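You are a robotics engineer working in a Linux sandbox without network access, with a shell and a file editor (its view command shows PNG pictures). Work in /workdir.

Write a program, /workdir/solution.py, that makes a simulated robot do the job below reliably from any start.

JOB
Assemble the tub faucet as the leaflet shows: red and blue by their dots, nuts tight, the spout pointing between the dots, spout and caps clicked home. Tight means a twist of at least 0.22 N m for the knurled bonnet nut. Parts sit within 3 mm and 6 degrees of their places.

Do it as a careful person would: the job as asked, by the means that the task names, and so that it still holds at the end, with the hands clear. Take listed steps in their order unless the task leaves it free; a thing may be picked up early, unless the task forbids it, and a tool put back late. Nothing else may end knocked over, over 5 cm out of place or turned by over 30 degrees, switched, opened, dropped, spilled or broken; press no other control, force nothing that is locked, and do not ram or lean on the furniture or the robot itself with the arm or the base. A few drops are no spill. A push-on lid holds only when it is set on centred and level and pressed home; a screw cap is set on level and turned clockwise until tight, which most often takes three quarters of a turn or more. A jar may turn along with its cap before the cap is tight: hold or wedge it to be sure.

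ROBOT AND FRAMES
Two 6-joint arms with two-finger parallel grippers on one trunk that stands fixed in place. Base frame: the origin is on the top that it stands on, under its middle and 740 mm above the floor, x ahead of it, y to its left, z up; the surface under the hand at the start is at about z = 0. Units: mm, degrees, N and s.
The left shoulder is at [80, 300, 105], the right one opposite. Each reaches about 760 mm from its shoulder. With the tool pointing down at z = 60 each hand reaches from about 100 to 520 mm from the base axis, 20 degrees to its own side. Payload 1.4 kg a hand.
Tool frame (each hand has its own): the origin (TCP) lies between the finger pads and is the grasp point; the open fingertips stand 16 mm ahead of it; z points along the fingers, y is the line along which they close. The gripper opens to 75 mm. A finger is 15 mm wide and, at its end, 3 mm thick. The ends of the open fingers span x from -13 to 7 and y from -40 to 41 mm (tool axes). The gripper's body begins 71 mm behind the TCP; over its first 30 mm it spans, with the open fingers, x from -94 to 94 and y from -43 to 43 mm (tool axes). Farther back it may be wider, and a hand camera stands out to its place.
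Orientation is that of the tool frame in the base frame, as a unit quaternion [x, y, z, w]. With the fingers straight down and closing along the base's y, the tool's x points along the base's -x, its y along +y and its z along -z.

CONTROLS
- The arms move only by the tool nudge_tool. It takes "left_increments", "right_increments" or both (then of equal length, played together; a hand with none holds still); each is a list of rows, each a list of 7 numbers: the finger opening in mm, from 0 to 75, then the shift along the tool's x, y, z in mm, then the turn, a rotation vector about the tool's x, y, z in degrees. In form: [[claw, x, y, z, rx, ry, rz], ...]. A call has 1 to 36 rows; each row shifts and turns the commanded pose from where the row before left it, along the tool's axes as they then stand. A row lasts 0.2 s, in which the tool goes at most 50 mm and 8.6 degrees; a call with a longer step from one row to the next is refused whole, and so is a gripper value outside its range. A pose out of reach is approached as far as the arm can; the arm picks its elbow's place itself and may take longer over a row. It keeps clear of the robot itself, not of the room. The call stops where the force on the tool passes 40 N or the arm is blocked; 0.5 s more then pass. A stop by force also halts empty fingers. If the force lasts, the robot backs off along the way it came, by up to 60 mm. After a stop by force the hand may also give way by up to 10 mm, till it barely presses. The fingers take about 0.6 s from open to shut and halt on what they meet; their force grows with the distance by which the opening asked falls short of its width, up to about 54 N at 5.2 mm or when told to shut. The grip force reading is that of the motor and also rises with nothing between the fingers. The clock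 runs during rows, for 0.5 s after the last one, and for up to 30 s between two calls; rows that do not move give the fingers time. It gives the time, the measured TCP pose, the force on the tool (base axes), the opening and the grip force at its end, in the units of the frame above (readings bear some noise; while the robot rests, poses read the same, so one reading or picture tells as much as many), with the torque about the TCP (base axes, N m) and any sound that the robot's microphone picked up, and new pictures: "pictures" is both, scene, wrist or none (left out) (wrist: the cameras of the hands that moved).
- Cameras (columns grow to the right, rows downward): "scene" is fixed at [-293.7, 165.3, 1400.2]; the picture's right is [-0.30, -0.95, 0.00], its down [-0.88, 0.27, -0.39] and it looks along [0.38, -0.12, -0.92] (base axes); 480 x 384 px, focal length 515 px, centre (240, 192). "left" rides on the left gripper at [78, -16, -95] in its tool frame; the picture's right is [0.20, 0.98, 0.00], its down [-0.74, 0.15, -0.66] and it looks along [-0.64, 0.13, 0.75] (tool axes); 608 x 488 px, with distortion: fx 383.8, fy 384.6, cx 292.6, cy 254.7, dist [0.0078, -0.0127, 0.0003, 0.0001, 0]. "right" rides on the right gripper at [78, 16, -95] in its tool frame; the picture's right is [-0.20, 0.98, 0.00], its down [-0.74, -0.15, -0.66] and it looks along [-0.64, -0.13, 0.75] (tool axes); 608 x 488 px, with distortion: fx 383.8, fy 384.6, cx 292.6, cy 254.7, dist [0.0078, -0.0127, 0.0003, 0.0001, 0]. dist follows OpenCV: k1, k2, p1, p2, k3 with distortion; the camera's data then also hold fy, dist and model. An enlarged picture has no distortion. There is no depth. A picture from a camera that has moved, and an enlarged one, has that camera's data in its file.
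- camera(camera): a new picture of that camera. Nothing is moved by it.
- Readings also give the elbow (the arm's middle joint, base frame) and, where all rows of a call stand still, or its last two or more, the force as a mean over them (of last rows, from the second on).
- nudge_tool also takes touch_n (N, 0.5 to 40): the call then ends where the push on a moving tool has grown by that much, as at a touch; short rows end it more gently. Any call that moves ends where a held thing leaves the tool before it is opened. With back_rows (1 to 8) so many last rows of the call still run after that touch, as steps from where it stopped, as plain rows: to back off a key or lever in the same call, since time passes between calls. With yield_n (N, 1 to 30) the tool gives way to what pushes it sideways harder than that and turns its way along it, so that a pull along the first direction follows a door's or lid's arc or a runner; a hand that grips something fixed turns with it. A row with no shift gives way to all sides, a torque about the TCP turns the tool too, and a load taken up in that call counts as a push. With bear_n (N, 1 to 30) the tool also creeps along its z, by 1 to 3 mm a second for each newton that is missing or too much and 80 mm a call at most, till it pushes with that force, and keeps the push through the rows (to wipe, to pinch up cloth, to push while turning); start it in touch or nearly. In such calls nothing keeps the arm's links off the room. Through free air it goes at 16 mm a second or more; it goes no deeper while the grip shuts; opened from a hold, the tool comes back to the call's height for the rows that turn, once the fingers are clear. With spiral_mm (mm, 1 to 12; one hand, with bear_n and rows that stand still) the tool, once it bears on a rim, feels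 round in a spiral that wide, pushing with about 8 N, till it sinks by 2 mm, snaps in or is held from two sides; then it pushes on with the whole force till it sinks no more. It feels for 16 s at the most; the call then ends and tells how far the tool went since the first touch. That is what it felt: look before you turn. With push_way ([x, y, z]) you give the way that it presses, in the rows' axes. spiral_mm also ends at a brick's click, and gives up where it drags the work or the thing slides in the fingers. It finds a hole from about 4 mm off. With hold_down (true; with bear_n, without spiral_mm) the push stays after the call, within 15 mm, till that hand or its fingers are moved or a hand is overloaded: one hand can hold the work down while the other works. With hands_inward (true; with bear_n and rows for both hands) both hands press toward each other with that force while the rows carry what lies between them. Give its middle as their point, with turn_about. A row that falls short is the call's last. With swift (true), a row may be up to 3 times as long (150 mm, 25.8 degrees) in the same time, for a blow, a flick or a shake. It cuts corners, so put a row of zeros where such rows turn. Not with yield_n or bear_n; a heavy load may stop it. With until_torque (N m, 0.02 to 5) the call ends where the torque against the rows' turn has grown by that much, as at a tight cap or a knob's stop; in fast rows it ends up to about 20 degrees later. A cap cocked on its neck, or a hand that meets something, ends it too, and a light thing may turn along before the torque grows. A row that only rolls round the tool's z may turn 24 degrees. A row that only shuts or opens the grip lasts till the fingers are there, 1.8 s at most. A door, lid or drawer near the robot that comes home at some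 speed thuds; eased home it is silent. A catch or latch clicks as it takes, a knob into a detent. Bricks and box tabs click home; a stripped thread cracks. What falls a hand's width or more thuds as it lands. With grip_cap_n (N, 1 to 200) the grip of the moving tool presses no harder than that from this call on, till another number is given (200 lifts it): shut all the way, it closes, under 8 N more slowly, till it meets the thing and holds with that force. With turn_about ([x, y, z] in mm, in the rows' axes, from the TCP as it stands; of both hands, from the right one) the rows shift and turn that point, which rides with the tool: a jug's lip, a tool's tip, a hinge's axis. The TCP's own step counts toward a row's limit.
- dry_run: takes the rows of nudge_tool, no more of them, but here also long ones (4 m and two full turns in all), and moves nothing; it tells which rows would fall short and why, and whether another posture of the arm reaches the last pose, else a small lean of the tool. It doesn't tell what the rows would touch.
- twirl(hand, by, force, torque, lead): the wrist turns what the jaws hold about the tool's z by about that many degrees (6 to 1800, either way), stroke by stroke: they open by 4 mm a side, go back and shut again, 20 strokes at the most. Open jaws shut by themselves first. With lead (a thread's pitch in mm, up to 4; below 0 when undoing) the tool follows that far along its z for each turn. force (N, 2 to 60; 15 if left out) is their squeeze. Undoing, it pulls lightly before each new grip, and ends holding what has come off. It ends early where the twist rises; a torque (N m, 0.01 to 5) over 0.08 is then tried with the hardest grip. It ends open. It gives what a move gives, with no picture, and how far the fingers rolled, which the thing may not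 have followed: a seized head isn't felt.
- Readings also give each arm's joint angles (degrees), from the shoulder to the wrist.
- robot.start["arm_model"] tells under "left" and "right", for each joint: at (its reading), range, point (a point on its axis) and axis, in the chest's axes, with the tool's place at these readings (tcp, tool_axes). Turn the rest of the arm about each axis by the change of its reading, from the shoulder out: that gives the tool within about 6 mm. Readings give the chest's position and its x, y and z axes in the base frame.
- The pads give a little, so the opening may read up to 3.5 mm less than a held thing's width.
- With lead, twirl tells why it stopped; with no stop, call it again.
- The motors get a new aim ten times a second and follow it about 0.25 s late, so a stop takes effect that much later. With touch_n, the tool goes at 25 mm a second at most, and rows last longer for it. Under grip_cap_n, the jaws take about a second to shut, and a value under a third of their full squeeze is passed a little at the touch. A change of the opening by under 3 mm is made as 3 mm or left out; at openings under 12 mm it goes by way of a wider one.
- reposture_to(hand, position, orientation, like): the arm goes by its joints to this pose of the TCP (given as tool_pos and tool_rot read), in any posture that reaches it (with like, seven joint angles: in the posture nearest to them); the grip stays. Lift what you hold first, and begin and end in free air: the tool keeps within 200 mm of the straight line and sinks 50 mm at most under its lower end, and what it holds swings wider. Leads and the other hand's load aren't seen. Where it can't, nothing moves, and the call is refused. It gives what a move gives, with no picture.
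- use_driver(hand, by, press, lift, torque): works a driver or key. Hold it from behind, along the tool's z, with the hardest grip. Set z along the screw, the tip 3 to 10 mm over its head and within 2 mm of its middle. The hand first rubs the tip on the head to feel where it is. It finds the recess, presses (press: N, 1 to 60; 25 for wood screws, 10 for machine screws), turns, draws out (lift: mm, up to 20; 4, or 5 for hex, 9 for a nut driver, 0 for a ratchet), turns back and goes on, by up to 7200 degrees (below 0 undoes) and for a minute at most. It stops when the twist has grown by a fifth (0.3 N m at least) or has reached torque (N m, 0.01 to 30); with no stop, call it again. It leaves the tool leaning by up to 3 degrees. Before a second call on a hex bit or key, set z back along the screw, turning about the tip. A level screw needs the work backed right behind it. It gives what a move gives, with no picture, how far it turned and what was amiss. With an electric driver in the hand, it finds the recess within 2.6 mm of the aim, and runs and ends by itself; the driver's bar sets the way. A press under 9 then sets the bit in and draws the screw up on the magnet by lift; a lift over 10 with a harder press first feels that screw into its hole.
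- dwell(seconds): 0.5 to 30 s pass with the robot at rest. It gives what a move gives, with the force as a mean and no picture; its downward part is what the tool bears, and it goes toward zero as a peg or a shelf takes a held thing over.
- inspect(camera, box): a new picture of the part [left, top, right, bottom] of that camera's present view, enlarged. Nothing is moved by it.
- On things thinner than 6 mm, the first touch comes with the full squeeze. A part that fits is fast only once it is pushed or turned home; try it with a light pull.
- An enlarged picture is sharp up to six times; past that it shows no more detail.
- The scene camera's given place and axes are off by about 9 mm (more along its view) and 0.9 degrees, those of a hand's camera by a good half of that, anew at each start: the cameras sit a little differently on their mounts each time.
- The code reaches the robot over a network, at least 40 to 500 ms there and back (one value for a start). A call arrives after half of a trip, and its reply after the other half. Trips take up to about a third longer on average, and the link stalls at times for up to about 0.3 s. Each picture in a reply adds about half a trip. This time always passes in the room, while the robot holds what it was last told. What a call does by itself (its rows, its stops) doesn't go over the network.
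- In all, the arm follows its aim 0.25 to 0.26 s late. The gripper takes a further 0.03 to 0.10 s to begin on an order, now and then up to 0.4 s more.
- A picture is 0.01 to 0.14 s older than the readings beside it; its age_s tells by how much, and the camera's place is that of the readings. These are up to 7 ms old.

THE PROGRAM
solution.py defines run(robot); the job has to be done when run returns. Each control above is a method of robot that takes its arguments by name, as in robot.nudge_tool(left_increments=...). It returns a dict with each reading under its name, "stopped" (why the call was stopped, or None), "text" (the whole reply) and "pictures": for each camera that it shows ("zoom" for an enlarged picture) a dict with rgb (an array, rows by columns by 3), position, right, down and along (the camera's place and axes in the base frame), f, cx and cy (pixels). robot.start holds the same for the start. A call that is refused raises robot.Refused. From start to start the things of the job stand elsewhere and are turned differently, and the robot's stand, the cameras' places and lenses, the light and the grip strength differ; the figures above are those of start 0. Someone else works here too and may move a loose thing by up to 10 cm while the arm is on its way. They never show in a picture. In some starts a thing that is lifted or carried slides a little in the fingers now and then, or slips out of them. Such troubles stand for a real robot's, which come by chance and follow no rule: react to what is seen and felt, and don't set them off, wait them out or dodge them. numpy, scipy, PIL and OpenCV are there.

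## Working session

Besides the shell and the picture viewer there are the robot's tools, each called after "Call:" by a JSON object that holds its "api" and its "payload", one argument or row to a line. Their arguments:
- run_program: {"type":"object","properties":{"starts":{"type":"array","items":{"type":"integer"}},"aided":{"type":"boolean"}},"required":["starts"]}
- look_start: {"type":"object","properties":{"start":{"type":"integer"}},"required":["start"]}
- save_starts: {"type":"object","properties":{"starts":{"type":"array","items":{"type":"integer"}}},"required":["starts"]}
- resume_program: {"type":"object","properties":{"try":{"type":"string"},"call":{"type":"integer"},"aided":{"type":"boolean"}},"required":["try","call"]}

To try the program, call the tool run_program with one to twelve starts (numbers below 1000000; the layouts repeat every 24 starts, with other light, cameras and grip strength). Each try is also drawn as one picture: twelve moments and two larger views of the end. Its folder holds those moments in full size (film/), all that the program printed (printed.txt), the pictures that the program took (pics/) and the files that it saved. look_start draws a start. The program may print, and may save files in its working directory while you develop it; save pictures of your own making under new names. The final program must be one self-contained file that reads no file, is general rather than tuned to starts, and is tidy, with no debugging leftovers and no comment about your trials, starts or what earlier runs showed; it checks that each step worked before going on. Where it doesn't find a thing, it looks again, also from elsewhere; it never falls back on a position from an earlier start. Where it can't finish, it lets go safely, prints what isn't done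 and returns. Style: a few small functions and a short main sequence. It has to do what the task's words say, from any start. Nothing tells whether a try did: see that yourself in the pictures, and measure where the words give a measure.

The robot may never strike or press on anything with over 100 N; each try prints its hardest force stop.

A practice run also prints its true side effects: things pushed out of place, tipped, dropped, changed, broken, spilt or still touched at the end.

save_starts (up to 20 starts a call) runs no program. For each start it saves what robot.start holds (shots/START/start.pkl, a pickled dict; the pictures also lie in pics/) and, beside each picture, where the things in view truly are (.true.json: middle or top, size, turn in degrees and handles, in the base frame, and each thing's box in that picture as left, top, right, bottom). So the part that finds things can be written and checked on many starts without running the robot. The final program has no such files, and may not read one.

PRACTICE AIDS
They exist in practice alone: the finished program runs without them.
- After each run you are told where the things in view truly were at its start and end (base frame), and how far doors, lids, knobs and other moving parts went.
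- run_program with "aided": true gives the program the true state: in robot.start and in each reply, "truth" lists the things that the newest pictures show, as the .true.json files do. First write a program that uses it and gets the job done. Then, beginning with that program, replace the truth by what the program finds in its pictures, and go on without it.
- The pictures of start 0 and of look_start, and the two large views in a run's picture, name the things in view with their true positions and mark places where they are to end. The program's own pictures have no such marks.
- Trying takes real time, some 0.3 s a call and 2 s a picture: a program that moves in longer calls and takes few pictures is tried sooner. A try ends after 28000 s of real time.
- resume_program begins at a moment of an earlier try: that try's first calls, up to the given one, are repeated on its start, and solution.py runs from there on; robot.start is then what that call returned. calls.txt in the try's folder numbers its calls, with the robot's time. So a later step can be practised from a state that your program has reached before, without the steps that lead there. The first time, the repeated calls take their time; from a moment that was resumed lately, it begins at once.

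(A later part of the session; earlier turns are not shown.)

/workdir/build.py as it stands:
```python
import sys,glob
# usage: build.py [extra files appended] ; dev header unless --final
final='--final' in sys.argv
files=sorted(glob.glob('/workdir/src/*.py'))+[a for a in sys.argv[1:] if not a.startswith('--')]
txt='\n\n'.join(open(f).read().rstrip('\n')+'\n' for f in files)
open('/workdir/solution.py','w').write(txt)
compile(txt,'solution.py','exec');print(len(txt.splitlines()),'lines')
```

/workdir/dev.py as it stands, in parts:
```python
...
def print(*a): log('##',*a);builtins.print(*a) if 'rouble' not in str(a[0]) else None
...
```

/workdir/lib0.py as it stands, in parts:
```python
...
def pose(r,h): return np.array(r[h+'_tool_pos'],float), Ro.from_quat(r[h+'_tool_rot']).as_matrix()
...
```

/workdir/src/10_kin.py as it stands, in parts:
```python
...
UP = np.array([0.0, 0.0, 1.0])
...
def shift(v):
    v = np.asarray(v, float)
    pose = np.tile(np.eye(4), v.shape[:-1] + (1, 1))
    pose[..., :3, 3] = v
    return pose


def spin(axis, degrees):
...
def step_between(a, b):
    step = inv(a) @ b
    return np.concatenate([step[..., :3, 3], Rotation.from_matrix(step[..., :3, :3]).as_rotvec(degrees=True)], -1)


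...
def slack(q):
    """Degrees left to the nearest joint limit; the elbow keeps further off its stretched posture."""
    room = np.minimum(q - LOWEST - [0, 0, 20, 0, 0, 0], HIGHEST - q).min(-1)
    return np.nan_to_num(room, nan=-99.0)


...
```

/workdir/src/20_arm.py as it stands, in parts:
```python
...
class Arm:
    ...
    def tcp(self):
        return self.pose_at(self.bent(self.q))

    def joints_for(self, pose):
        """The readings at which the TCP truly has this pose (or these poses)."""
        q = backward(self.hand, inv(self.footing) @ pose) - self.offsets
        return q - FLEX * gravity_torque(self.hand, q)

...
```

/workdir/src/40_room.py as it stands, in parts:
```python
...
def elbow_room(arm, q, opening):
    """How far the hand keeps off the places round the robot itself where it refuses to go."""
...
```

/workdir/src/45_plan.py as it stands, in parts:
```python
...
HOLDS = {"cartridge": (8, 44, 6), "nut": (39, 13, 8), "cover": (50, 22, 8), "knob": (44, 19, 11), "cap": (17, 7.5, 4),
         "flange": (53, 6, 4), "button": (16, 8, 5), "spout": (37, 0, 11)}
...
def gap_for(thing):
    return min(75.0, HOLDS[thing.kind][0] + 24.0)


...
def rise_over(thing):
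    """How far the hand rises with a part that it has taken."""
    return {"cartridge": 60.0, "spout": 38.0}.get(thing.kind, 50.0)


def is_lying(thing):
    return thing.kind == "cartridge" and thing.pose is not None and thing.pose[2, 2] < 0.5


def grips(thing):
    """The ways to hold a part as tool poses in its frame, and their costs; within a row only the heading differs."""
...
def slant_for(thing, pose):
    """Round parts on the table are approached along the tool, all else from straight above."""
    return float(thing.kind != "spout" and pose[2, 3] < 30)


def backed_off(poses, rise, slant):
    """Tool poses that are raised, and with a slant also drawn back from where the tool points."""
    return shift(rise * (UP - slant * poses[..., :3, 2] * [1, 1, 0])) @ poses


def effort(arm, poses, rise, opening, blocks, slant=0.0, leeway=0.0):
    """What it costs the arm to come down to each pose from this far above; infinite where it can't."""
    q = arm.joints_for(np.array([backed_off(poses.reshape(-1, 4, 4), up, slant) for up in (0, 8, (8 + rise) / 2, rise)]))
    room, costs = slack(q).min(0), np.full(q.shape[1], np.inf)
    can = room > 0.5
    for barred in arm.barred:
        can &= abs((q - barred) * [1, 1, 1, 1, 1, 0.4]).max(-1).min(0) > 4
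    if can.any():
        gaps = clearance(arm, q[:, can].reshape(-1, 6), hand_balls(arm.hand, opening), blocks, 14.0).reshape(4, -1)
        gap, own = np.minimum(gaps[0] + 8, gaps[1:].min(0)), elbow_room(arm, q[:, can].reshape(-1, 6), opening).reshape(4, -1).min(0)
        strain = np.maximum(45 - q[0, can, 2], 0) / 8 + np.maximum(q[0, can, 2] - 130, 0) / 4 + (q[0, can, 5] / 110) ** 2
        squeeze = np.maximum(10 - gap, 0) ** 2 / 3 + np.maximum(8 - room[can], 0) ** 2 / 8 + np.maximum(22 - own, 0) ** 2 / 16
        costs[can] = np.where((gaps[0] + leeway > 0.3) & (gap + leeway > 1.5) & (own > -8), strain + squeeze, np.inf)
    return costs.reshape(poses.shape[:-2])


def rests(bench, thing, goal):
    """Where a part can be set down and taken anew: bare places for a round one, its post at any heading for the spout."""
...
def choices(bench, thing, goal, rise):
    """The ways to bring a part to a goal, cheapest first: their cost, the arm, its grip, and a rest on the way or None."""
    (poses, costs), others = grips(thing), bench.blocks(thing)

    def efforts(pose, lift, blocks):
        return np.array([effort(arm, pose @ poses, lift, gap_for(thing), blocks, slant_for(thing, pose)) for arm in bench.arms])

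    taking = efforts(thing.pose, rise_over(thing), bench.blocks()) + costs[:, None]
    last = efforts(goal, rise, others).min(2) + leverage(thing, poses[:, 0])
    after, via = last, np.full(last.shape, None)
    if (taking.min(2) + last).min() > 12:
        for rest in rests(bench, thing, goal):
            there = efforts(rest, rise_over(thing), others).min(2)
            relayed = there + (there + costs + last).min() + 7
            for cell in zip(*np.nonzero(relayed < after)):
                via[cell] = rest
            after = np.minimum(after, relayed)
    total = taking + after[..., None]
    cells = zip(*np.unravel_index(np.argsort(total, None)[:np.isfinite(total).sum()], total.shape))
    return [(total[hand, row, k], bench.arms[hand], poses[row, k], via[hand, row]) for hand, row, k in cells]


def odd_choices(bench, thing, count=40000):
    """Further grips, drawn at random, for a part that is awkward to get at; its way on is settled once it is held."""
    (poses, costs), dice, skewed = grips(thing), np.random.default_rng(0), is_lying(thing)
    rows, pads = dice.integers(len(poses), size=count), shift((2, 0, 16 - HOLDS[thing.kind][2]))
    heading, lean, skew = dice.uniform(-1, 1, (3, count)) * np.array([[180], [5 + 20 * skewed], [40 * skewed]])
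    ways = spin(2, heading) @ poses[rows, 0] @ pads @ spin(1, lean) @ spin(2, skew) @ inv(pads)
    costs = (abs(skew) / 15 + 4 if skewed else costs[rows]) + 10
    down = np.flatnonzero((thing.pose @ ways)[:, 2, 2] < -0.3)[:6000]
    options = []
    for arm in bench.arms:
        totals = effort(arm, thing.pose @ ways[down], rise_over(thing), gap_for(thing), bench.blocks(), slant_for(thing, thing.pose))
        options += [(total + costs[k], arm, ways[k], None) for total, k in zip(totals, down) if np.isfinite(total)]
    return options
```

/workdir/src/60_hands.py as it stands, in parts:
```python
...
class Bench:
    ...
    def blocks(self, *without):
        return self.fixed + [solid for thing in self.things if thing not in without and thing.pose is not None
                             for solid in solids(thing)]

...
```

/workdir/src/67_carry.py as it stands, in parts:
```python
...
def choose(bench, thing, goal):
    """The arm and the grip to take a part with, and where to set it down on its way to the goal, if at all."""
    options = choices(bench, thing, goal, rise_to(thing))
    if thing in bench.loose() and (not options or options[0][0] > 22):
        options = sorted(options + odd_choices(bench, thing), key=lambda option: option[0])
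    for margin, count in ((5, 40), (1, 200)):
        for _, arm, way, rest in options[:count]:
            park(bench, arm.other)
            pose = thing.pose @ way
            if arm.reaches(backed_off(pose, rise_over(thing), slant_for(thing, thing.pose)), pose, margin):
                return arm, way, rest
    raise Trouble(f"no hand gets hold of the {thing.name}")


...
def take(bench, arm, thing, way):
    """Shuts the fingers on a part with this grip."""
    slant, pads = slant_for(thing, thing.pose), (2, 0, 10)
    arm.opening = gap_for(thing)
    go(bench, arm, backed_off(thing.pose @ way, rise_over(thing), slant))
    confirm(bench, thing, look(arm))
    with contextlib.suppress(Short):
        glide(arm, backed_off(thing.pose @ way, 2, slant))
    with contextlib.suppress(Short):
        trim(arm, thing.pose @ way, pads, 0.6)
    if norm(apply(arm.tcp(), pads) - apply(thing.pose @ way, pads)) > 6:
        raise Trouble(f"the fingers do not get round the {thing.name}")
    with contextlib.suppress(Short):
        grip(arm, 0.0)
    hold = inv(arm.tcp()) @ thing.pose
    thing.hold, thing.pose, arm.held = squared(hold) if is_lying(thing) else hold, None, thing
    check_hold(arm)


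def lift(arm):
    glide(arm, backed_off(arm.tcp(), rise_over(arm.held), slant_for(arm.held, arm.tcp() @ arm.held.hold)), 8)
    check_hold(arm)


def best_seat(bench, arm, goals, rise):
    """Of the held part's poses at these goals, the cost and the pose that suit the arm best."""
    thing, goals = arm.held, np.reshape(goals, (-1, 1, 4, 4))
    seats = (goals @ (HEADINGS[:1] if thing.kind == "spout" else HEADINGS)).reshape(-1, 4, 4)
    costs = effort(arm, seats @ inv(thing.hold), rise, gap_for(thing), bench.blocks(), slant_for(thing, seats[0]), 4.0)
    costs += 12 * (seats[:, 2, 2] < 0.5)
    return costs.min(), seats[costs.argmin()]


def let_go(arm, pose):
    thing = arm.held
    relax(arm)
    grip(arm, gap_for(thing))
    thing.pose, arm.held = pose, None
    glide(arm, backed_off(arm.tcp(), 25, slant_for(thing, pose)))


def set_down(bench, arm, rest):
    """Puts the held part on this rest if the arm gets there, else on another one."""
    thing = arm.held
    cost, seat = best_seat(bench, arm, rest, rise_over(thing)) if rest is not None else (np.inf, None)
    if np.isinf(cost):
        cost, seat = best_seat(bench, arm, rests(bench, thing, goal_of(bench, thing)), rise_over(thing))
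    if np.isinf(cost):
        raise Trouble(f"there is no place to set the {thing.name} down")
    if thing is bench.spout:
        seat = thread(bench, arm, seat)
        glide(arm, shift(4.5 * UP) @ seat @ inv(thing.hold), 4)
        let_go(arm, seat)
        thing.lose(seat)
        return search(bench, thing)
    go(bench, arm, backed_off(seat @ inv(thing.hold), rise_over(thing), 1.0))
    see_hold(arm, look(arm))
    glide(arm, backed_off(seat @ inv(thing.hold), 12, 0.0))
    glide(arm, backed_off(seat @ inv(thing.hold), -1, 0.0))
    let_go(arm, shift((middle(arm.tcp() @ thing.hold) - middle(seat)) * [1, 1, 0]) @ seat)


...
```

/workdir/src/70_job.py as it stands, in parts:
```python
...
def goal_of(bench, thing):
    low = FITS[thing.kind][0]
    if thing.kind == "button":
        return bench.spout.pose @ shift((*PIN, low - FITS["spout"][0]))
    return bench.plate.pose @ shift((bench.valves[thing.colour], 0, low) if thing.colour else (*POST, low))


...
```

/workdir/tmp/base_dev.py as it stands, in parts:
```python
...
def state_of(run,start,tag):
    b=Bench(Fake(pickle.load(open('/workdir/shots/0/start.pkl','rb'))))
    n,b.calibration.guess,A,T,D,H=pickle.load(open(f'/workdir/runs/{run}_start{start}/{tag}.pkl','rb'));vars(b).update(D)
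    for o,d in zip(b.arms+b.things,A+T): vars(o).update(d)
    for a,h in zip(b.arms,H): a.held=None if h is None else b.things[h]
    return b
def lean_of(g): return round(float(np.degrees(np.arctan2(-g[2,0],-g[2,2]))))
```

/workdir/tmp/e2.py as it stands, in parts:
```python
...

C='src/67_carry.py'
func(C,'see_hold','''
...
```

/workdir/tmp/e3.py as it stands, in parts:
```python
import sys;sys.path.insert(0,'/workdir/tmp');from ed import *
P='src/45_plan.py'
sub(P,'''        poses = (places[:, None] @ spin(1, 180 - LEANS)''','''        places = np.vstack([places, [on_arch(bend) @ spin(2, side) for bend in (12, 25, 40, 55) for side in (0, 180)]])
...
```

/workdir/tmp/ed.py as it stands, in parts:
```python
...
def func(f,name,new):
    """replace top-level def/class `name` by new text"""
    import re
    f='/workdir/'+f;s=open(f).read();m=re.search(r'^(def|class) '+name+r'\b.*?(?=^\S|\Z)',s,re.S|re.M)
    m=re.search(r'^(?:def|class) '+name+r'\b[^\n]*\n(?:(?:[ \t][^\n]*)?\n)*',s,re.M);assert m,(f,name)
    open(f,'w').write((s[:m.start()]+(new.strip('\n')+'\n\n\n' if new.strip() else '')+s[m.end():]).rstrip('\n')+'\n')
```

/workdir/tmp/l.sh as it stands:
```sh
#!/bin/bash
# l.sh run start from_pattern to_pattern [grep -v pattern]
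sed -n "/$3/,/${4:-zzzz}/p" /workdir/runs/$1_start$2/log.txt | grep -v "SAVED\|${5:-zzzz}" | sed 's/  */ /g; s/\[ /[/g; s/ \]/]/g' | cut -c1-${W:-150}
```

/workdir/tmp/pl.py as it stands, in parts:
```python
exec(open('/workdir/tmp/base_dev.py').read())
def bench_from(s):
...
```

```bash
cd /workdir && cat > tmp/e4.py <<'EOF'
import sys;sys.path.insert(0,'/workdir/tmp');from ed import *
func('src/45_plan.py','odd_choices','''
def odd_choices(bench, arm, thing, count=4000):
    """Grips for a part that is awkward to get at, found by varying the best ones at random; its way on is left open."""
    dice, pads = np.random.default_rng(0), shift((2, 0, 16 - HOLDS[thing.kind][2]))
    ways, spread = grips(thing)[0].reshape(-1, 4, 4), np.array([[6], [10], [20]] if is_lying(thing) else [[6], [3], [0]])
    ways = ways[(thing.pose @ ways)[:, 2, 2] < -0.4]
    for leeway, share in ((12, 1.0), (6, 0.6), (2, 0.3), (0, 0.15)):
        heading, lean, skew = dice.normal(size=(3, count)) * spread * share
        ways = spin(2, heading) @ dice.choice(ways, count) @ pads @ spin(1, lean) @ spin(2, skew) @ inv(pads)
        poses = thing.pose @ ways
        costs = effort(arm, poses, rise_over(thing), gap_for(thing), bench.blocks(), slant_for(thing, thing.pose), leeway)
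        costs += 10 + 16 * (1 + poses[:, 2, 2]) + np.where(abs(ways[:, 2, 1]) < 0.65, 12 * ways[:, 2, 1] ** 2, np.inf)
        kept = np.argsort(costs)[:min(100, np.isfinite(costs).sum())]
        ways = ways[kept]
        if not len(ways):
            break
    return [(cost, arm, way, None) for cost, way in zip(costs[kept], ways)]
''')
sub('src/67_carry.py','''        options = sorted(options + odd_choices(bench, thing), key=lambda option: option[0])
''','''        options += [option for arm in bench.arms for option in odd_choices(bench, arm, thing)]
        options.sort(key=lambda option: option[0])
''')
EOF
python3 tmp/e4.py; cat > tmp/d4.py <<'EOF'
exec(open('/workdir/tmp/pl.py').read().split("\nif __name__")[0])
def odd(b,th):
    t0=time.time();O=sorted([o for a in b.arms for o in odd_choices(b,a,th)],key=lambda o:o[0]);print(th.name,len(O),round(time.time()-t0,1),end=': ')
    for c,a,g,_ in O[:60:25]:
        q=a.joints_for(th.pose@g);print(round(c),'lean',lean_of(g),'skew',g[2,1].round(2),q.round(),'own',elbow_room(a,q[None],gap_for(th)).round(),end=' | ')
    print()
b=bench_from(8);th=b.spout
for t in b.parts[:-2]: t.pose=goal_of(b,t)
G,c=grips(th);arm=b.arms[0];RS=rests(b,th,goal_of(b,th));print([round(step_between(goal_of(b,th),r)[5]) for r in RS])
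q=arm.joints_for(th.pose@G[:,0]);e=effort(arm,th.pose@G,38,gap_for(th),b.blocks())[:,0]
for k in np.argsort(-slack(q))[:8]:
    qq=arm.joints_for(RS@G[k,0]);print(G[k,0,:3,3].round(),G[k,0,:3,1].round(1),G[k,0,:3,2].round(1),q[k].round(),e[k].round(1),'rest slack',slack(qq).max().round(),effort(arm,RS@G[k,0],38,61,b.blocks(th)).min())
b=bench_from(22);odd(b,min([t for t in b.parts if t.kind=='cartridge'],key=lambda t:t.pose[2,2]))
for run,s,tag,k in(('024',5,'put_on_spout',-1),('024',2,'find_things',0),('024',0,'put_on_red_cartridge',1)):
    b=state_of(run,s,tag);odd(b,b.parts[k])
EOF
python3 tmp/d4.py
```

```text
[0, 12, 24, 36, 48, 60, 108, 120, 132, 144, 156, 168, 180, -168, -156, -144, -132, -120, -108, -60, -48, -36, -24, -12]
[ 5. -6. 65.] [-0.  -0.9 -0.4] [-1.   0.1 -0.2] [  8.  40.  93. -31. -25. -32.] inf rest slack 15.0 1.8440892192978477
[  5. -16.  80.] [-0.  -0.8 -0.6] [-1.   0.2 -0.2] [ 11.  38.  98. -36. -19. -44.] inf rest slack 15.0 3.8570526013059263
[  5. -30.  92.] [-0.  -0.6 -0.8] [-1.   0.2 -0.1] [ 14.  36. 103. -42. -14. -58.] inf rest slack 12.0 1.1223593410272723
[ 5. -6. 64.] [-0.  -0.9 -0.4] [-1.  0. -0.] [  6.  45.  98. -51. -33. -26.] inf rest slack 3.0 10.037605230680823
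[  5. -16.  80.] [-0.  -0.8 -0.6] [-1.  0. -0.] [  8.  42. 101. -52. -31. -41.] inf rest slack 6.0 10.458185903352266
[  5. -29.  92.] [-0.  -0.6 -0.8] [-1.  0. -0.] [ 10.  40. 105. -54. -28. -55.] inf rest slack 4.0 10.28579777115113
[ -0. -74. 104.] [-1.  0.  0.] [ 0.  1. -0.] [34. 60. 50.  2. 84. 24.] 2.1 rest slack -54.0 inf
[ -0. -97. 100.] [-1.  0.  0.] [ 0.  1. -0.] [37. 63. 43. 21. 86. 38.] 5.2 rest slack -57.0 inf
blue cartridge 100 7.7: 22 lean 111 skew 0.54 [ 59. -15. 142.  53.  28.  69.] own [20.] | 24 lean 113 skew 0.56 [ 59. -16. 143.  52.  29.  71.] own [20.] | 25 lean 112 skew 0.58 [ 58. -16. 142.  53.  28.  72.] own [23.] | 
button 100 9.0: 37 lean -14 skew 0.0 [ -4. -16. 147.  58.   4. -25.] own [8.] | 37 lean -14 skew 0.0 [ -4. -15. 146.  58.   4. -25.] own [8.] | 37 lean -14 skew 0.0 [ -4. -15. 146.  58.   4. -25.] own [9.] | 
red cartridge 100 2.1: 28 lean -2 skew 0.0 [ 57. -21. 135.  72.  -4.  25.] own [8.] | 28 lean -1 skew 0.0 [ 58. -21. 135.  72.  -4.  26.] own [8.] | 28 lean -1 skew 0.0 [ 58. -22. 135.  72.  -3.  26.] own [8.] | 
blue cartridge 100 2.7: 22 lean -12 skew 0.0 [ 45. -18. 135.  71.  -7.  26.] own [12.] | 22 lean -12 skew 0.0 [ 45. -18. 135.  71.  -7.  27.] own [12.] | 22 lean -11 skew 0.0 [ 46. -19. 136.  71.  -7.  27.] own [11.] | 
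```

```bash
cd /workdir && cat > tmp/e5.py <<'EOF'
import sys,re;sys.path.insert(0,'/workdir/tmp');from ed import *
P='src/45_plan.py'
func(P,'slant_for','''
def upward(poses):
    return UP


def slanting(poses):
    return UP - poses[..., :3, 2] * [1, 1, 0]


def off_arch(poses):
    """Fingers that have the spout's arch between them from its side leave it along the tool."""
    return np.where(abs(poses[..., 2:3, 1]) > 0.15, -poses[..., :3, 2], UP)


def exit_for(thing, pose, loaded=False):
    """The rule for the direction in which the tool comes to a part at this pose and leaves it."""
    if thing.kind == "spout":
        return upward if loaded else off_arch
    return slanting if pose[2, 3] < 30 else upward
''')
func(P,'backed_off','''
def backed_off(poses, rise, way_out=upward):
    return shift(rise * way_out(poses)) @ poses
''')
sub(P,'blocks, slant=0.0, leeway=0.0):','blocks, way_out=upward, leeway=0.0):')
sub(P,'up, slant) for up','up, way_out) for up')
sub(P,'''    def efforts(pose, lift, blocks):
        return np.array([effort(arm, pose @ poses, lift, gap_for(thing), blocks, slant_for(thing, pose)) for arm in bench.arms])

    taking = efforts(thing.pose, rise_over(thing), bench.blocks()) + costs[:, None]
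    last = efforts(goal, rise, others).min(2)''','''    def efforts(pose, lift, loaded=True):
        blocks, way_out = others if loaded else bench.blocks(), exit_for(thing, pose, loaded)
        return np.array([effort(arm, pose @ poses, lift, gap_for(thing), blocks, way_out) for arm in bench.arms])

    taking = efforts(thing.pose, rise_over(thing), False) + costs[:, None]
    last = efforts(goal, rise).min(2)''')
sub(P,'efforts(rest, rise_over(thing), others)','efforts(rest, rise_over(thing))')
sub(P,'slant_for(thing, thing.pose), leeway)','exit_for(thing, thing.pose), leeway)')
C='src/67_carry.py'
sub(C,'slant_for(thing, thing.pose)), pose, margin)','exit_for(thing, thing.pose)), pose, margin)')
sub(C,'slant, pads = slant_for(thing, thing.pose)','way_out, pads = exit_for(thing, thing.pose)')
sub(C,'rise_over(thing), slant))','rise_over(thing), way_out))')
sub(C,'way, 2, slant))','way, 2, way_out))')
sub(C,'slant_for(arm.held, arm.tcp() @ arm.held.hold))','exit_for(arm.held, arm.tcp() @ arm.held.hold, True))')
sub(C,'slant_for(thing, seats[0]), 4.0)','exit_for(thing, seats[0], True), 4.0)')
sub(C,'25, slant_for(thing, pose)))','38 if thing.kind == "spout" else 25, exit_for(thing, pose)))')
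sub(C,'rise_over(thing), 1.0))','rise_over(thing), slanting))')
sub(C,'12, 0.0))','12))')
sub(C,'-1, 0.0))','-1))')
EOF
python3 tmp/e5.py; grep -n "slant_for" src/*.py dev.py; python3 tmp/pl.py 8 23 0 1 4 6 21| sed 's/car.*fla//'; python3 build.py dev.py
```

```text
8:  l8(0) spo l76(24)[y-6]>108>l8(1)[y-0] but l24(1)  7
23:  l8(0) spo l-45(20)[y-32]>-12>l16(1)[y-2] but l16(2)  3
0:  r8(0) spo l8(9)[y-2]>-108>r16(2)[y-2] but l24(3)  7
1:  r0(1) spo l8(9)[y-2]>108>r16(1)[y1] but l24(2)  6
4:  r8(0) spo l16(10)[y-2]>108>r24(2)[y1] but r42(4)  5
6:  l24(6) spo l16(13)[y-2]>-108>l8(5)[y-0] but l-32(4)  4
21:  r16(1) spo l8(10)[y-2]>-108>l8(3)[y-0] but l16(3)  4
1972 lines
```

Call:
{"api": "run_program", "payload": {
  "starts": [0,1,8,22,23,2,5,6],
  "aided": true
}}

```text
start 0: the program ran to its end; ended at 1973 s after 917 calls; force stops 0; side effects: none; picture: runs/026_start0/film.png
truly, at the start (base frame, mm): faucet deck plate middle [257.0, 2.0, 43.0], turned 2.0 degrees; valve cartridge middle [159.0, 250.0, 41.0], turned -99.0 degrees; valve cover middle [493.0, -266.0, 21.0], turned -47.0 degrees; crystal knob middle [188.0, 118.0, 18.0], turned -105.0 degrees; valve cartridge middle [109.0, 396.0, 41.0], turned -115.0 degrees; valve cover middle [182.0, -271.0, 21.0], turned -51.0 degrees; crystal knob middle [148.0, -399.0, 18.0], turned 170.0 degrees; spout flange middle [319.0, -392.0, 6.0], turned 33.0 degrees; knurled bonnet nut middle [254.0, -97.0, 11.0], turned -15.0 degrees; index cap middle [302.0, -273.0, 7.0], turned -76.0 degrees; knurled bonnet nut middle [414.0, -236.0, 11.0], turned -105.0 degrees; index cap middle [342.0, -148.0, 7.0], turned -90.0 degrees; arched spout middle [410.0, 451.0, 80.0], turned -96.0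 degrees; diverter button middle [241.0, 425.0, 9.0], turned -63.0 degrees; spout holder middle [410.0, 451.0, 44.0], turned -96.0 degrees; leaflet middle [619.0, 69.0, 133.0], turned -98.0 degrees
truly, at the end (base frame, mm): faucet deck plate middle [256.0, 3.0, 43.0], turned 2.0 degrees; valve cover middle [142.0, -1.0, 67.0], turned 15.0 degrees; crystal knob middle [372.0, 6.0, 105.0], turned -103.0 degrees; valve cover middle [372.0, 6.0, 67.0], turned 119.0 degrees; crystal knob middle [141.0, -1.0, 105.0], turned 172.0 degrees; spout flange middle [257.0, 14.0, 52.0], turned 106.0 degrees; index cap middle [141.0, 0.0, 130.0], turned -14.0 degrees; index cap middle [371.0, 6.0, 130.0], turned -75.0 degrees; arched spout middle [242.0, -368.0, 20.0], turned -31.0 degrees; spout holder middle [410.0, 451.0, 44.0], turned -96.0 degrees
a look is left out: a move was stopped (stopped in row 28 (right hand): the held thing left the tool; the commanded pose is now the measured one)
Not done: put the spout on, put the button on

start 1: the program ran to its end; ended at 1428 s after 724 calls; force stops 0; side effects: none; picture: runs/026_start1/film.png
truly, at the start (base frame, mm): faucet deck plate middle [318.0, 7.0, 43.0], turned 96.0 degrees; valve cartridge middle [198.0, 317.0, 41.0], turned 42.0 degrees; valve cover middle [377.0, -305.0, 21.0], turned -115.0 degrees; crystal knob middle [112.0, 76.0, 18.0], turned 156.0 degrees; valve cartridge middle [206.0, 115.0, 41.0], turned 163.0 degrees; valve cover middle [524.0, -319.0, 21.0], turned -161.0 degrees; spout flange middle [487.0, -216.0, 6.0], turned -18.0 degrees; knurled bonnet nut middle [193.0, -122.0, 11.0], turned -114.0 degrees; index cap middle [190.0, -253.0, 7.0], turned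 -106.0 degrees; knurled bonnet nut middle [326.0, -396.0, 11.0], turned -103.0 degrees; index cap middle [186.0, -188.0, 7.0], turned -12.0 degrees; arched spout middle [377.0, 407.0, 80.0], turned -71.0 degrees; diverter button middle [350.0, 239.0, 9.0], turned -103.0 degrees; spout holder middle [377.0, 407.0, 44.0], turned -71.0 degrees; leaflet middle [555.0, 54.0, 133.0], turned -94.0 degrees
truly, at the end (base frame, mm): faucet deck plate middle [318.0, 7.0, 43.0], turned 96.0 degrees; valve cover middle [305.0, 122.0, 67.0], turned -114.0 degrees; crystal knob middle [306.0, 122.0, 105.0], turned 144.0 degrees; valve cover middle [329.0, -107.0, 67.0], turned -127.0 degrees; crystal knob middle [329.0, -107.0, 105.0], turned 54.0 degrees; spout flange middle [305.0, 6.0, 52.0], turned -161.0 degrees; index cap middle [329.0, -107.0, 130.0], turned 38.0 degrees; index cap middle [306.0, 122.0, 130.0], turned 35.0 degrees; arched spout middle [363.0, 11.0, 118.0], turned 95.0 degrees; diverter button middle [376.0, 12.0, 178.0], turned -105.0 degrees; spout holder middle [378.0, 408.0, 44.0], turned -71.0 degrees
The faucet is assembled.

start 8: the program ran to its end; ended at 2045 s after 1015 calls; force stops 0; side effects: none; picture: runs/026_start8/film.png
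truly, at the start (base frame, mm): faucet deck plate middle [291.0, 324.0, 43.0], turned 38.0 degrees; valve cartridge middle [776.0, 401.0, 41.0], turned -63.0 degrees; valve cover middle [573.0, 220.0, 21.0], turned 163.0 degrees; crystal knob middle [276.0, -193.0, 18.0], turned 84.0 degrees; valve cartridge middle [545.0, 146.0, 41.0], turned 79.0 degrees; valve cover middle [390.0, 126.0, 21.0], turned 3.0 degrees; crystal knob middle [117.0, 133.0, 18.0], turned 151.0 degrees; spout flange middle [364.0, -46.0, 6.0], turned -172.0 degrees; knurled bonnet nut middle [199.0, 35.0, 11.0], turned -151.0 degrees; index cap middle [194.0, -78.0, 7.0], turned -150.0 degrees; knurled bonnet nut middle [181.0, -137.0, 11.0], turned -138.0 degrees; index cap middle [246.0, -98.0, 7.0], turned 98.0 degrees; arched spout middle [645.0, 482.0, 80.0], turned -140.0 degrees; diverter button middle [613.0, 300.0, 9.0], turned -30.0 degrees; spout holder middle [645.0, 482.0, 44.0], turned -140.0 degrees; leaflet middle [693.0, -12.0, 133.0], turned -135.0 degrees
truly, at the end (base frame, mm): faucet deck plate middle [291.0, 324.0, 43.0], turned 38.0 degrees; valve cover middle [381.0, 395.0, 67.0], turned -175.0 degrees; crystal knob middle [381.0, 395.0, 105.0], turned 157.0 degrees; valve cover middle [200.0, 254.0, 67.0], turned 40.0 degrees; crystal knob middle [200.0, 253.0, 105.0], turned 165.0 degrees; spout flange middle [283.0, 334.0, 52.0], turned -110.0 degrees; index cap middle [200.0, 253.0, 130.0], turned -86.0 degrees; index cap middle [381.0, 395.0, 130.0], turned 172.0 degrees; arched spout middle [327.0, 395.0, 54.0], turned 63.0 degrees; diverter button middle [613.0, 300.0, 9.0], turned -30.0 degrees; spout holder middle [545.0, 455.0, 66.0], turned -162.0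 degrees
Not done: put the spout on, put the button on

start 22: the program ran to its end; ended at 2053 s after 942 calls; force stops 0; side effects: none; picture: runs/026_start22/film.png
truly, at the start (base frame, mm): faucet deck plate middle [295.0, 95.0, 43.0], turned 177.0 degrees; valve cartridge middle [316.0, 263.0, 41.0], turned -94.0 degrees; valve cover middle [402.0, -163.0, 21.0], turned -140.0 degrees; crystal knob middle [217.0, -100.0, 18.0], turned -92.0 degrees; valve cartridge middle [172.0, 413.0, 11.0], turned -74.0 degrees; valve cover middle [76.0, -143.0, 21.0], turned 40.0 degrees; crystal knob middle [514.0, -147.0, 18.0], turned 24.0 degrees; spout flange middle [525.0, -356.0, 6.0], turned -27.0 degrees; knurled bonnet nut middle [370.0, -82.0, 11.0], turned 36.0 degrees; index cap middle [320.0, -282.0, 7.0], turned -53.0 degrees; knurled bonnet nut middle [236.0, -211.0, 11.0], turned -118.0 degrees; index cap middle [444.0, -93.0, 7.0], turned -100.0 degrees; arched spout middle [307.0, 418.0, 80.0], turned -79.0 degrees; diverter button middle [192.0, 279.0, 9.0], turned 25.0 degrees; spout holder middle [307.0, 418.0, 44.0], turned -79.0 degrees; leaflet middle [620.0, 112.0, 133.0], turned -89.0 degrees
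truly, at the end (base frame, mm): faucet deck plate middle [295.0, 95.0, 43.0], turned 177.0 degrees; valve cover middle [181.0, 101.0, 67.0], turned -96.0 degrees; crystal knob middle [180.0, 102.0, 105.0], turned -82.0 degrees; valve cover middle [409.0, 89.0, 67.0], turned 97.0 degrees; crystal knob middle [410.0, 89.0, 105.0], turned 57.0 degrees; spout flange middle [295.0, 83.0, 52.0], turned 41.0 degrees; index cap middle [410.0, 89.0, 130.0], turned -93.0 degrees; index cap middle [180.0, 102.0, 130.0], turned -52.0 degrees; arched spout middle [298.0, 141.0, 118.0], turned 176.0 degrees; diverter button middle [299.0, 153.0, 178.0], turned 106.0 degrees; spout holder middle [309.0, 418.0, 44.0], turned -78.0 degrees
The faucet is assembled.

start 23: the program ran to its end; ended at 1355 s after 742 calls; force stops 0; side effects: none; picture: runs/026_start23/film.png
truly, at the start (base frame, mm): faucet deck plate middle [445.0, 191.0, 43.0], turned -135.0 degrees; valve cartridge middle [535.0, 495.0, 41.0], turned -28.0 degrees; valve cover middle [557.0, 135.0, 21.0], turned -62.0 degrees; crystal knob middle [440.0, -10.0, 18.0], turned -147.0 degrees; valve cartridge middle [519.0, 416.0, 41.0], turned -81.0 degrees; valve cover middle [429.0, -117.0, 21.0], turned 174.0 degrees; crystal knob middle [126.0, 135.0, 18.0], turned -46.0 degrees; spout flange middle [332.0, 344.0, 6.0], turned -43.0 degrees; knurled bonnet nut middle [292.0, 4.0, 11.0], turned -125.0 degrees; index cap middle [102.0, 22.0, 7.0], turned -151.0 degrees; knurled bonnet nut middle [197.0, 6.0, 11.0], turned -162.0 degrees; index cap middle [320.0, -122.0, 7.0], turned 95.0 degrees; arched spout middle [738.0, 377.0, 80.0], turned -132.0 degrees; diverter button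 middle [307.0, 435.0, 9.0], turned 29.0 degrees; leaflet middle [710.0, 21.0, 133.0], turned -133.0 degrees
truly, at the end (base frame, mm): faucet deck plate middle [445.0, 191.0, 43.0], turned -135.0 degrees; valve cover middle [526.0, 273.0, 67.0], turned -52.0 degrees; crystal knob middle [527.0, 272.0, 105.0], turned -114.0 degrees; valve cover middle [363.0, 110.0, 67.0], turned -176.0 degrees; crystal knob middle [364.0, 110.0, 105.0], turned -122.0 degrees; spout flange middle [454.0, 183.0, 52.0], turned -69.0 degrees; index cap middle [527.0, 272.0, 130.0], turned 14.0 degrees; index cap middle [364.0, 110.0, 130.0], turned 116.0 degrees; arched spout middle [412.0, 223.0, 118.0], turned -134.0 degrees; diverter button middle [404.0, 231.0, 178.0], turned -10.0 degrees
The faucet is assembled.

start 2: the program ran to its end; ended at 1707 s after 892 calls; force stops 1, the hardest at 61 N; side effects: none; picture: runs/026_start2/film.png
truly, at the start (base frame, mm): faucet deck plate middle [306.0, 187.0, 43.0], turned -92.0 degrees; valve cartridge middle [89.0, 419.0, 41.0], turned 2.0 degrees; valve cover middle [457.0, -238.0, 21.0], turned 16.0 degrees; crystal knob middle [195.0, 77.0, 18.0], turned -143.0 degrees; valve cartridge middle [445.0, 373.0, 41.0], turned -169.0 degrees; valve cover middle [40.0, -101.0, 21.0], turned -109.0 degrees; crystal knob middle [288.0, -311.0, 18.0], turned 107.0 degrees; spout flange middle [489.0, 5.0, 6.0], turned 157.0 degrees; knurled bonnet nut middle [241.0, -74.0, 11.0], turned -120.0 degrees; knurled bonnet nut middle [433.0, -160.0, 11.0], turned -101.0 degrees; arched spout middle [340.0, 551.0, 80.0], turned -93.0 degrees; leaflet middle [648.0, 206.0, 133.0], turned -89.0 degrees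; spout holder middle [340.0, 551.0, 44.0], turned -93.0 degrees
truly, at the end (base frame, mm): faucet deck plate middle [306.0, 187.0, 43.0], turned -91.0 degrees; valve cover middle [309.0, 301.0, 67.0], turned 21.0 degrees; crystal knob middle [303.0, 73.0, 105.0], turned -150.0 degrees; valve cover middle [304.0, 73.0, 67.0], turned -56.0 degrees; crystal knob middle [309.0, 302.0, 105.0], turned -128.0 degrees; spout flange middle [317.0, 187.0, 52.0], turned 174.0 degrees; index cap middle [309.0, 302.0, 130.0], turned 180.0 degrees; index cap middle [303.0, 72.0, 130.0], turned -70.0 degrees; arched spout middle [260.0, 188.0, 118.0], turned -91.0 degrees; diverter button middle [248.0, 189.0, 178.0], turned 25.0 degrees; spout holder middle [341.0, 551.0, 44.0], turned -93.0 degrees
a look is left out: a move fell short
a look is left out: a move fell short
The faucet is assembled.

start 5: the program ran to its end; ended at 1647 s after 777 calls; force stops 0; side effects: none; picture: runs/026_start5/film.png
truly, at the start (base frame, mm): faucet deck plate middle [321.0, 195.0, 43.0], turned -94.0 degrees; valve cartridge middle [509.0, 204.0, 11.0], turned 153.0 degrees; valve cover middle [139.0, -153.0, 21.0], turned 9.0 degrees; crystal knob middle [191.0, 126.0, 18.0], turned 10.0 degrees; valve cartridge middle [491.0, 685.0, 41.0], turned -69.0 degrees; valve cover middle [436.0, -58.0, 21.0], turned 40.0 degrees; crystal knob middle [141.0, -231.0, 18.0], turned -7.0 degrees; spout flange middle [471.0, 262.0, 6.0], turned 156.0 degrees; knurled bonnet nut middle [201.0, -25.0, 11.0], turned -88.0 degrees; index cap middle [316.0, -238.0, 7.0], turned -51.0 degrees; knurled bonnet nut middle [286.0, -79.0, 11.0], turned 163.0 degrees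; index cap middle [223.0, -124.0, 7.0], turned -86.0 degrees; arched spout middle [365.0, 517.0, 80.0], turned -90.0 degrees; diverter button middle [150.0, 257.0, 9.0], turned 23.0 degrees; leaflet middle [635.0, 298.0, 133.0], turned -90.0 degrees; spout holder middle [365.0, 517.0, 44.0], turned -90.0 degrees
truly, at the end (base frame, mm): faucet deck plate middle [321.0, 196.0, 43.0], turned -94.0 degrees; valve cover middle [329.0, 311.0, 67.0], turned 134.0 degrees; crystal knob middle [329.0, 310.0, 105.0], turned 73.0 degrees; valve cover middle [312.0, 82.0, 67.0], turned 41.0 degrees; crystal knob middle [313.0, 81.0, 105.0], turned -77.0 degrees; spout flange middle [332.0, 194.0, 52.0], turned 134.0 degrees; index cap middle [329.0, 310.0, 130.0], turned 24.0 degrees; index cap middle [313.0, 81.0, 130.0], turned -60.0 degrees; arched spout middle [275.0, 200.0, 118.0], turned -95.0 degrees; diverter button middle [263.0, 201.0, 178.0], turned -96.0 degrees; spout holder middle [367.0, 517.0, 44.0], turned -90.0 degrees
The faucet is assembled.

start 6: the program ran to its end; ended at 1873 s after 850 calls; force stops 0; side effects: none; picture: runs/026_start6/film.png
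truly, at the start (base frame, mm): faucet deck plate middle [412.0, 269.0, 43.0], turned 90.0 degrees; valve cartridge middle [245.0, 428.0, 41.0], turned 161.0 degrees; valve cover middle [531.0, 32.0, 21.0], turned 59.0 degrees; crystal knob middle [464.0, -219.0, 18.0], turned -31.0 degrees; valve cartridge middle [463.0, 594.0, 41.0], turned 86.0 degrees; valve cover middle [431.0, -29.0, 21.0], turned 137.0 degrees; crystal knob middle [88.0, 92.0, 18.0], turned 125.0 degrees; spout flange middle [228.0, -207.0, 6.0], turned -75.0 degrees; knurled bonnet nut middle [262.0, 148.0, 11.0], turned -106.0 degrees; index cap middle [210.0, -60.0, 7.0], turned -121.0 degrees; knurled bonnet nut middle [305.0, -42.0, 11.0], turned -111.0 degrees; index cap middle [357.0, 47.0, 7.0], turned -95.0 degrees; arched spout middle [311.0, 590.0, 80.0], turned -64.0 degrees; leaflet middle [613.0, 332.0, 133.0], turned -82.0 degrees; spout holder middle [311.0, 591.0, 44.0], turned -64.0 degrees
truly, at the end (base frame, mm): faucet deck plate middle [411.0, 269.0, 43.0], turned 91.0 degrees; valve cover middle [412.0, 155.0, 67.0], turned 54.0 degrees; crystal knob middle [410.0, 384.0, 105.0], turned 81.0 degrees; valve cover middle [410.0, 384.0, 67.0], turned 177.0 degrees; crystal knob middle [412.0, 154.0, 105.0], turned -134.0 degrees; spout flange middle [399.0, 269.0, 52.0], turned -10.0 degrees; index cap middle [412.0, 154.0, 130.0], turned 22.0 degrees; index cap middle [410.0, 384.0, 130.0], turned -16.0 degrees; arched spout middle [457.0, 272.0, 118.0], turned 93.0 degrees; diverter button middle [469.0, 273.0, 178.0], turned -163.0 degrees; spout holder middle [311.0, 591.0, 44.0], turned -64.0 degrees; leaflet middle [613.0, 332.0, 133.0], turned -82.0 degrees
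The faucet is assembled.
```

```bash
cd /workdir; for s in 0 1 8 22 23 2 5 6; do echo "== $s"; grep -h "##\|STEP" runs/026_start$s/log.txt | grep -B1 "##" | grep -v "^--\|retire\|assembled" | uniq -c | cut -c1-150 | head -14; done
```

```text
== 0
      1 STEP put_on_blue_nut
      1 ## trouble: a move was stopped (stopped in row 10 (right hand): the held thing left the tool; the commanded pose is now the measured one)
      1 STEP put_on_spout
      3 ## trouble: the spout does not go home
      1 ## a look is left out: a move was stopped (stopped in row 28 (right hand): the held thing left the tool; the commanded pose is now the measure
      1 ## trouble: the spout is not in the fingers
      3 ## trouble: the spout is not to be found
      1 ## Not done: put the spout on, put the button on
== 1
      1 STEP put_on_blue_cover
      1 ## trouble: the blue cover is no longer where it was
== 8
      1 STEP put_on_red_knob
      1 ## trouble: the red knob is no longer where it was
      1 STEP put_on_spout
      1 ## trouble: the spout does not go onto its peg
      6 ## trouble: the spout is not to be found
      1 ## Not done: put the spout on, put the button on
== 22
      1 STEP put_on_blue_cartridge
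      1 ## trouble: a move was stopped (stopped in row 11 (left hand): the held thing left the tool; the commanded pose is now the measured one)
      1 ## trouble: a move was stopped (stopped in row 7 (left hand): the held thing left the tool; the commanded pose is now the measured one)
      2 ## trouble: the blue cartridge is no longer where it was
== 23
== 2
      1 STEP find_things
      2 ## a look is left out: a move fell short
      1 STEP put_on_red_cartridge
      1 ## trouble: a move fell short
      1 STEP put_on_blue_cap
      1 ## trouble: the blue cap does not go home
      1 ## trouble: a move was stopped (stopped in row 7 (left hand): the force on the tool passed its limit at 61 N (the readings are from after the 
== 5
      1 STEP put_on_red_cartridge
      1 ## trouble: the red cartridge is not seen on its seat
      1 STEP put_on_button
      1 ## trouble: the left arm finds no free way
== 6
      1 STEP put_on_blue_nut
      1 ## trouble: a move was stopped (stopped in row 12 (left hand): the held thing left the tool; the commanded pose is now the measured one)
```

```bash
cd /workdir && W=170 tmp/l.sh 026 0 "STEP put_on_spout" "STEP retire" | head -36; echo; W=170 tmp/l.sh 026 8 "STEP put_on_spout" "STEP retire" | head -24
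```

```text
STEP put_on_spout
 plan spout left lean 8.0 at [466.1 442.5 19.] relay (array([256.8, 13.5]), -60.0)
 [704] settle 0.43 moved [0.3 1.5 -0.8] 0.2 err [-0.7 -0.7 -1.8] yaw -96.3 -96.0
 [712] inhand 0.30 [411.5 450.7 114.2] tilt 0.4 tcp in part 56.1 w 33.2 err [-1.5 -1.3 -2.8] true tilt 0
 [713] inhand 0.39 [410.6 450.2 99.] tilt 14.8 tcp in part 55.9 w 33.2 err [-2.4 -1.8 -18.] true tilt 0
 [715] inhand 0.38 [171.1 8.2 153.1] tilt 0.2 tcp in part 56.1 w 33.2 err [-5.9 -4.8 -14.9] true tilt 14
 sight [256.5 13.9 56.8] moved [-0.2 0.4] aside [-36.8 24.8] rated [0.37, 0.16, 0.09, 0.16, 0.16]
 [725] bear 7 [255.7 14.1 86.8] miss [-0.8 0.2 1.7] F [1.2, -1.7, 4.3] -0.03 w 33.2
 [726] inhand 0.46 [211.8 -13.2 161.1] tilt 15.4 tcp in part 56.4 w 33.2 err [-1.2 -1.2 -0.9] true tilt 14
 [726] enter False depth -2.8 [245.7 7.3 88.] miss [-10.8 -6.6 31.3] F [1.2, -1.7, 4.3] -0.03 w 33.2
 [728] inhand 0.54 [214.3 -15.7 165.8] tilt 15.3 tcp in part 56.0 w 33.2 err [-1.7 -0.7 -0.2] true tilt 13
 [734] inhand 0.47 [207.2 -21.1 139.7] tilt 2.0 tcp in part 55.8 w 33.2 err [-1.8 -1.1 -0.3] true tilt 2
 [734] enter True depth 6.0 [254. 12.3 79.4] miss [-0.1 -1. 22.6] F [-0.3, -0.1, -3.1] 0.04 w 33.2
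 left spout [205.1 -16.8 116.8] -58.5 truth ([204.0, -17.0, 115.0], [50.0, 181.0], 4, -58.0)
 [750] looked at [220. -7.7 116.8] ['r290', 'r230', 'r231', 'r294']
 on_post 0.42 [204.7 -18.8 114.1] -57.9 4.1 ([204.0, -17.0, 115.0], [50.0, 181.0], 4, -58.0)
 found spo .42/2 
 plan spout right lean 16.0 at [257.1 13.5 58.3] relay None
 [753] settle 0.68 moved [1.2 -0.5 1.] -0.1 err [1.9 -2.2 0.1] yaw -58.0 -58.0
 [758] inhand 0.35 [209.3 -17.4 146.6] tilt 6.7 tcp in part 68.8 w 33.2 err [4.3 -0.4 -4.4] true tilt 4
 [759] inhand 0.42 [209.2 -17.5 146.6] tilt 6.9 tcp in part 69.0 w 33.2 err [4.2 -0.5 -4.4] true tilt 4
 [761] inhand 0.35 [257. -45.5 151.7] tilt 6.2 tcp in part 73.7 w 33.2 err [1. 2.5 -4.3] true tilt 10
 sight [256.8 13.5 56.8] moved [0. 0.] aside [-2.2 -7.8] rated [0.0, 0.0, 0.0, 0.0, 0.0]
 [771] inhand 0.31 [260.1 -43.2 141.] tilt 1.2 tcp in part 74.2 w 33.2 err [0.1 2.8 -4.] true tilt 16
 [771] enter True depth 5.1 [256.6 13.9 80.] miss [-0.2 0.4 23.2] F [-2.0, -1.0, -5.1] 0.01 w 33.2
 [779] bear 6 [255.5 11.5 67.8] miss [-1.3 -2. 0.4] F [-3.1, -2.2, 2.9] -0.04 w 33.2
 [780] bear 6 [256.7 10.9 68.] miss [-0.1 -2.6 1.8] F [0.8, 0.2, 5.3] -0.06 w 33.2
 [781] bear 10 [256.9 10.9 67.3] miss [0.1 -2.6 0.8] F [-2.8, -3.7, 8.2] 0.04 w 33.2
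 [782] bear 15 [257.1 10.2 66.7] miss [0.3 -3.3 0.8] F [-0.9, -3.1, 19.0] 0.01 w 33.2
 [783] bear 20 [256.6 10. 66.2] miss [-0.1 -3.6 1.] F [-0.2, -5.0, 20.1] 0.03 w 33.2
 [784] bear 24 [256.3 9.4 62.4] miss [-0.4 -4.1 -2.3] F [-1.9, -4.7, 21.7] 0.02 w 33.2
 [785] bear 24 [255.8 7.6 63.9] miss [-1. -5.9 2.9] F [1.4, -3.1, 22.6] 0.01 w 33.2
 [786] bear 28 [255.3 7.2 60.4] miss [-1.5 -6.4 -2.] F [-2.0, -5.8, 24.7] 0.05 w 33.2
 [787] bear 28 [254.7 6. 59.6] miss [-2. -7.5 0.7] F [0.8, -2.9, 25.6] 0.04 w 33.2
## trouble: the spout does not go home
 [791] inhand 0.28 [256.4 -47.6 126.6] tilt 1.5 tcp in part 74.2 w 33.2 err [-0.6 2.4 -4.4] true tilt 18

STEP put_on_spout
 plan spout left lean 76.0 at [683.2 437.9 19.] relay (array([284.4, 333.6]), 108.0)
 [702] settle 0.33 moved [-0.9 0.3 0.6] -0.4 err [0.7 0.5 -0.4] yaw -140.5 -140.0
 [708] inhand 0.19 [640.9 481.5 93.5] tilt 4.1 tcp in part 66.1 w 23.1 err [-9.1 -1.5 -6.5] true tilt 13
 [709] inhand 0.18 [640.9 481.5 93.5] tilt 4.1 tcp in part 66.1 w 23.1 err [-9.1 -1.5 -6.5] true tilt 13
 [712] inhand 0.14 [316. 368.3 150.5] tilt 1.8 tcp in part 66.1 w 21.3 err [-8. 12.3 -3.5] true tilt 19
 sight [285.1 335.3 57.3] moved [0.7 1.7] aside [-0.7 -11.9] rated [0.4, 0.34, 0.27, 0.38, 0.04]
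 [722] bear 7 [284.8 334.5 85.4] miss [-0.4 -0.8 0.3] F [1.5, 1.1, 4.5] -0.03 w 21.3
 [723] inhand 0.12 [317.2 381.8 145.4] tilt 0.3 tcp in part 66.1 w 21.3 err [-9.8 9.8 -4.6] true tilt 18
 [723] enter False depth 0.3 [284.8 334.5 85.4] miss [-0.4 -0.8 28.1] F [1.5, 1.1, 4.5] -0.03 w 21.3
 [725] inhand 0.11 [317.2 383.6 161.9] tilt 1.4 tcp in part 66.1 w 21.3 err [-8.8 12.6 -3.1] true tilt 19
 [736] bear 7 [281. 332.6 85.6] miss [-1.7 -3.2 0.5] F [1.7, -0.4, 3.1] 0.01 w 21.3
 [737] inhand 0.12 [314.1 381.2 144.5] tilt 1.2 tcp in part 66.1 w 21.3 err [-8.9 9.2 -4.5] true tilt 18
 [737] enter False depth 0.2 [281. 332.6 85.6] miss [-1.7 -3.2 28.4] F [1.7, -0.4, 3.1] 0.01 w 21.3
 [739] inhand 0.12 [312.8 382. 159.5] tilt 0.9 tcp in part 66.1 w 21.3 err [-9.2 12. -3.5] true tilt 19
 [750] bear 7 [289.2 332.6 85.1] miss [1.6 -2.4 0.4] F [3.1, -0.2, 2.3] 0.06 w 21.3
 [751] inhand 0.15 [320.9 381.1 144.6] tilt 1.2 tcp in part 66.1 w 21.3 err [-9.1 9.1 -4.4] true tilt 17
 [751] enter False depth 0.8 [289.2 332.6 85.1] miss [1.6 -2.4 27.8] F [3.1, -0.2, 2.3] 0.06 w 21.3
 [753] inhand 0.13 [320.4 383.6 159.9] tilt 1.0 tcp in part 66.1 w 21.3 err [-8.6 12.6 -3.1] true tilt 18
 [764] bear 7 [283.8 331. 85.5] miss [-0.9 -1.9 0.7] F [0.5, 0.3, 3.5] 0.02 w 21.3
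 [765] inhand 0.13 [316.5 379.2 144.9] tilt 1.0 tcp in part 66.1 w 21.3 err [-9.5 9.2 -4.1] true tilt 19
 [765] enter False depth 0.4 [283.8 331. 85.5] miss [-0.9 -1.9 28.2] F [0.5, 0.3, 3.5] 0.02 w 21.3
 [767] inhand 0.13 [315.3 380.4 156.5] tilt 1.1 tcp in part 66.1 w 21.3 err [-8.7 11.4 -3.5] true tilt 19
 [778] bear 7 [285.7 337.6 85.8] miss [0.1 -0.2 -0.2] F [1.9, 0.3, 2.8] -0.02 w 21.3
```

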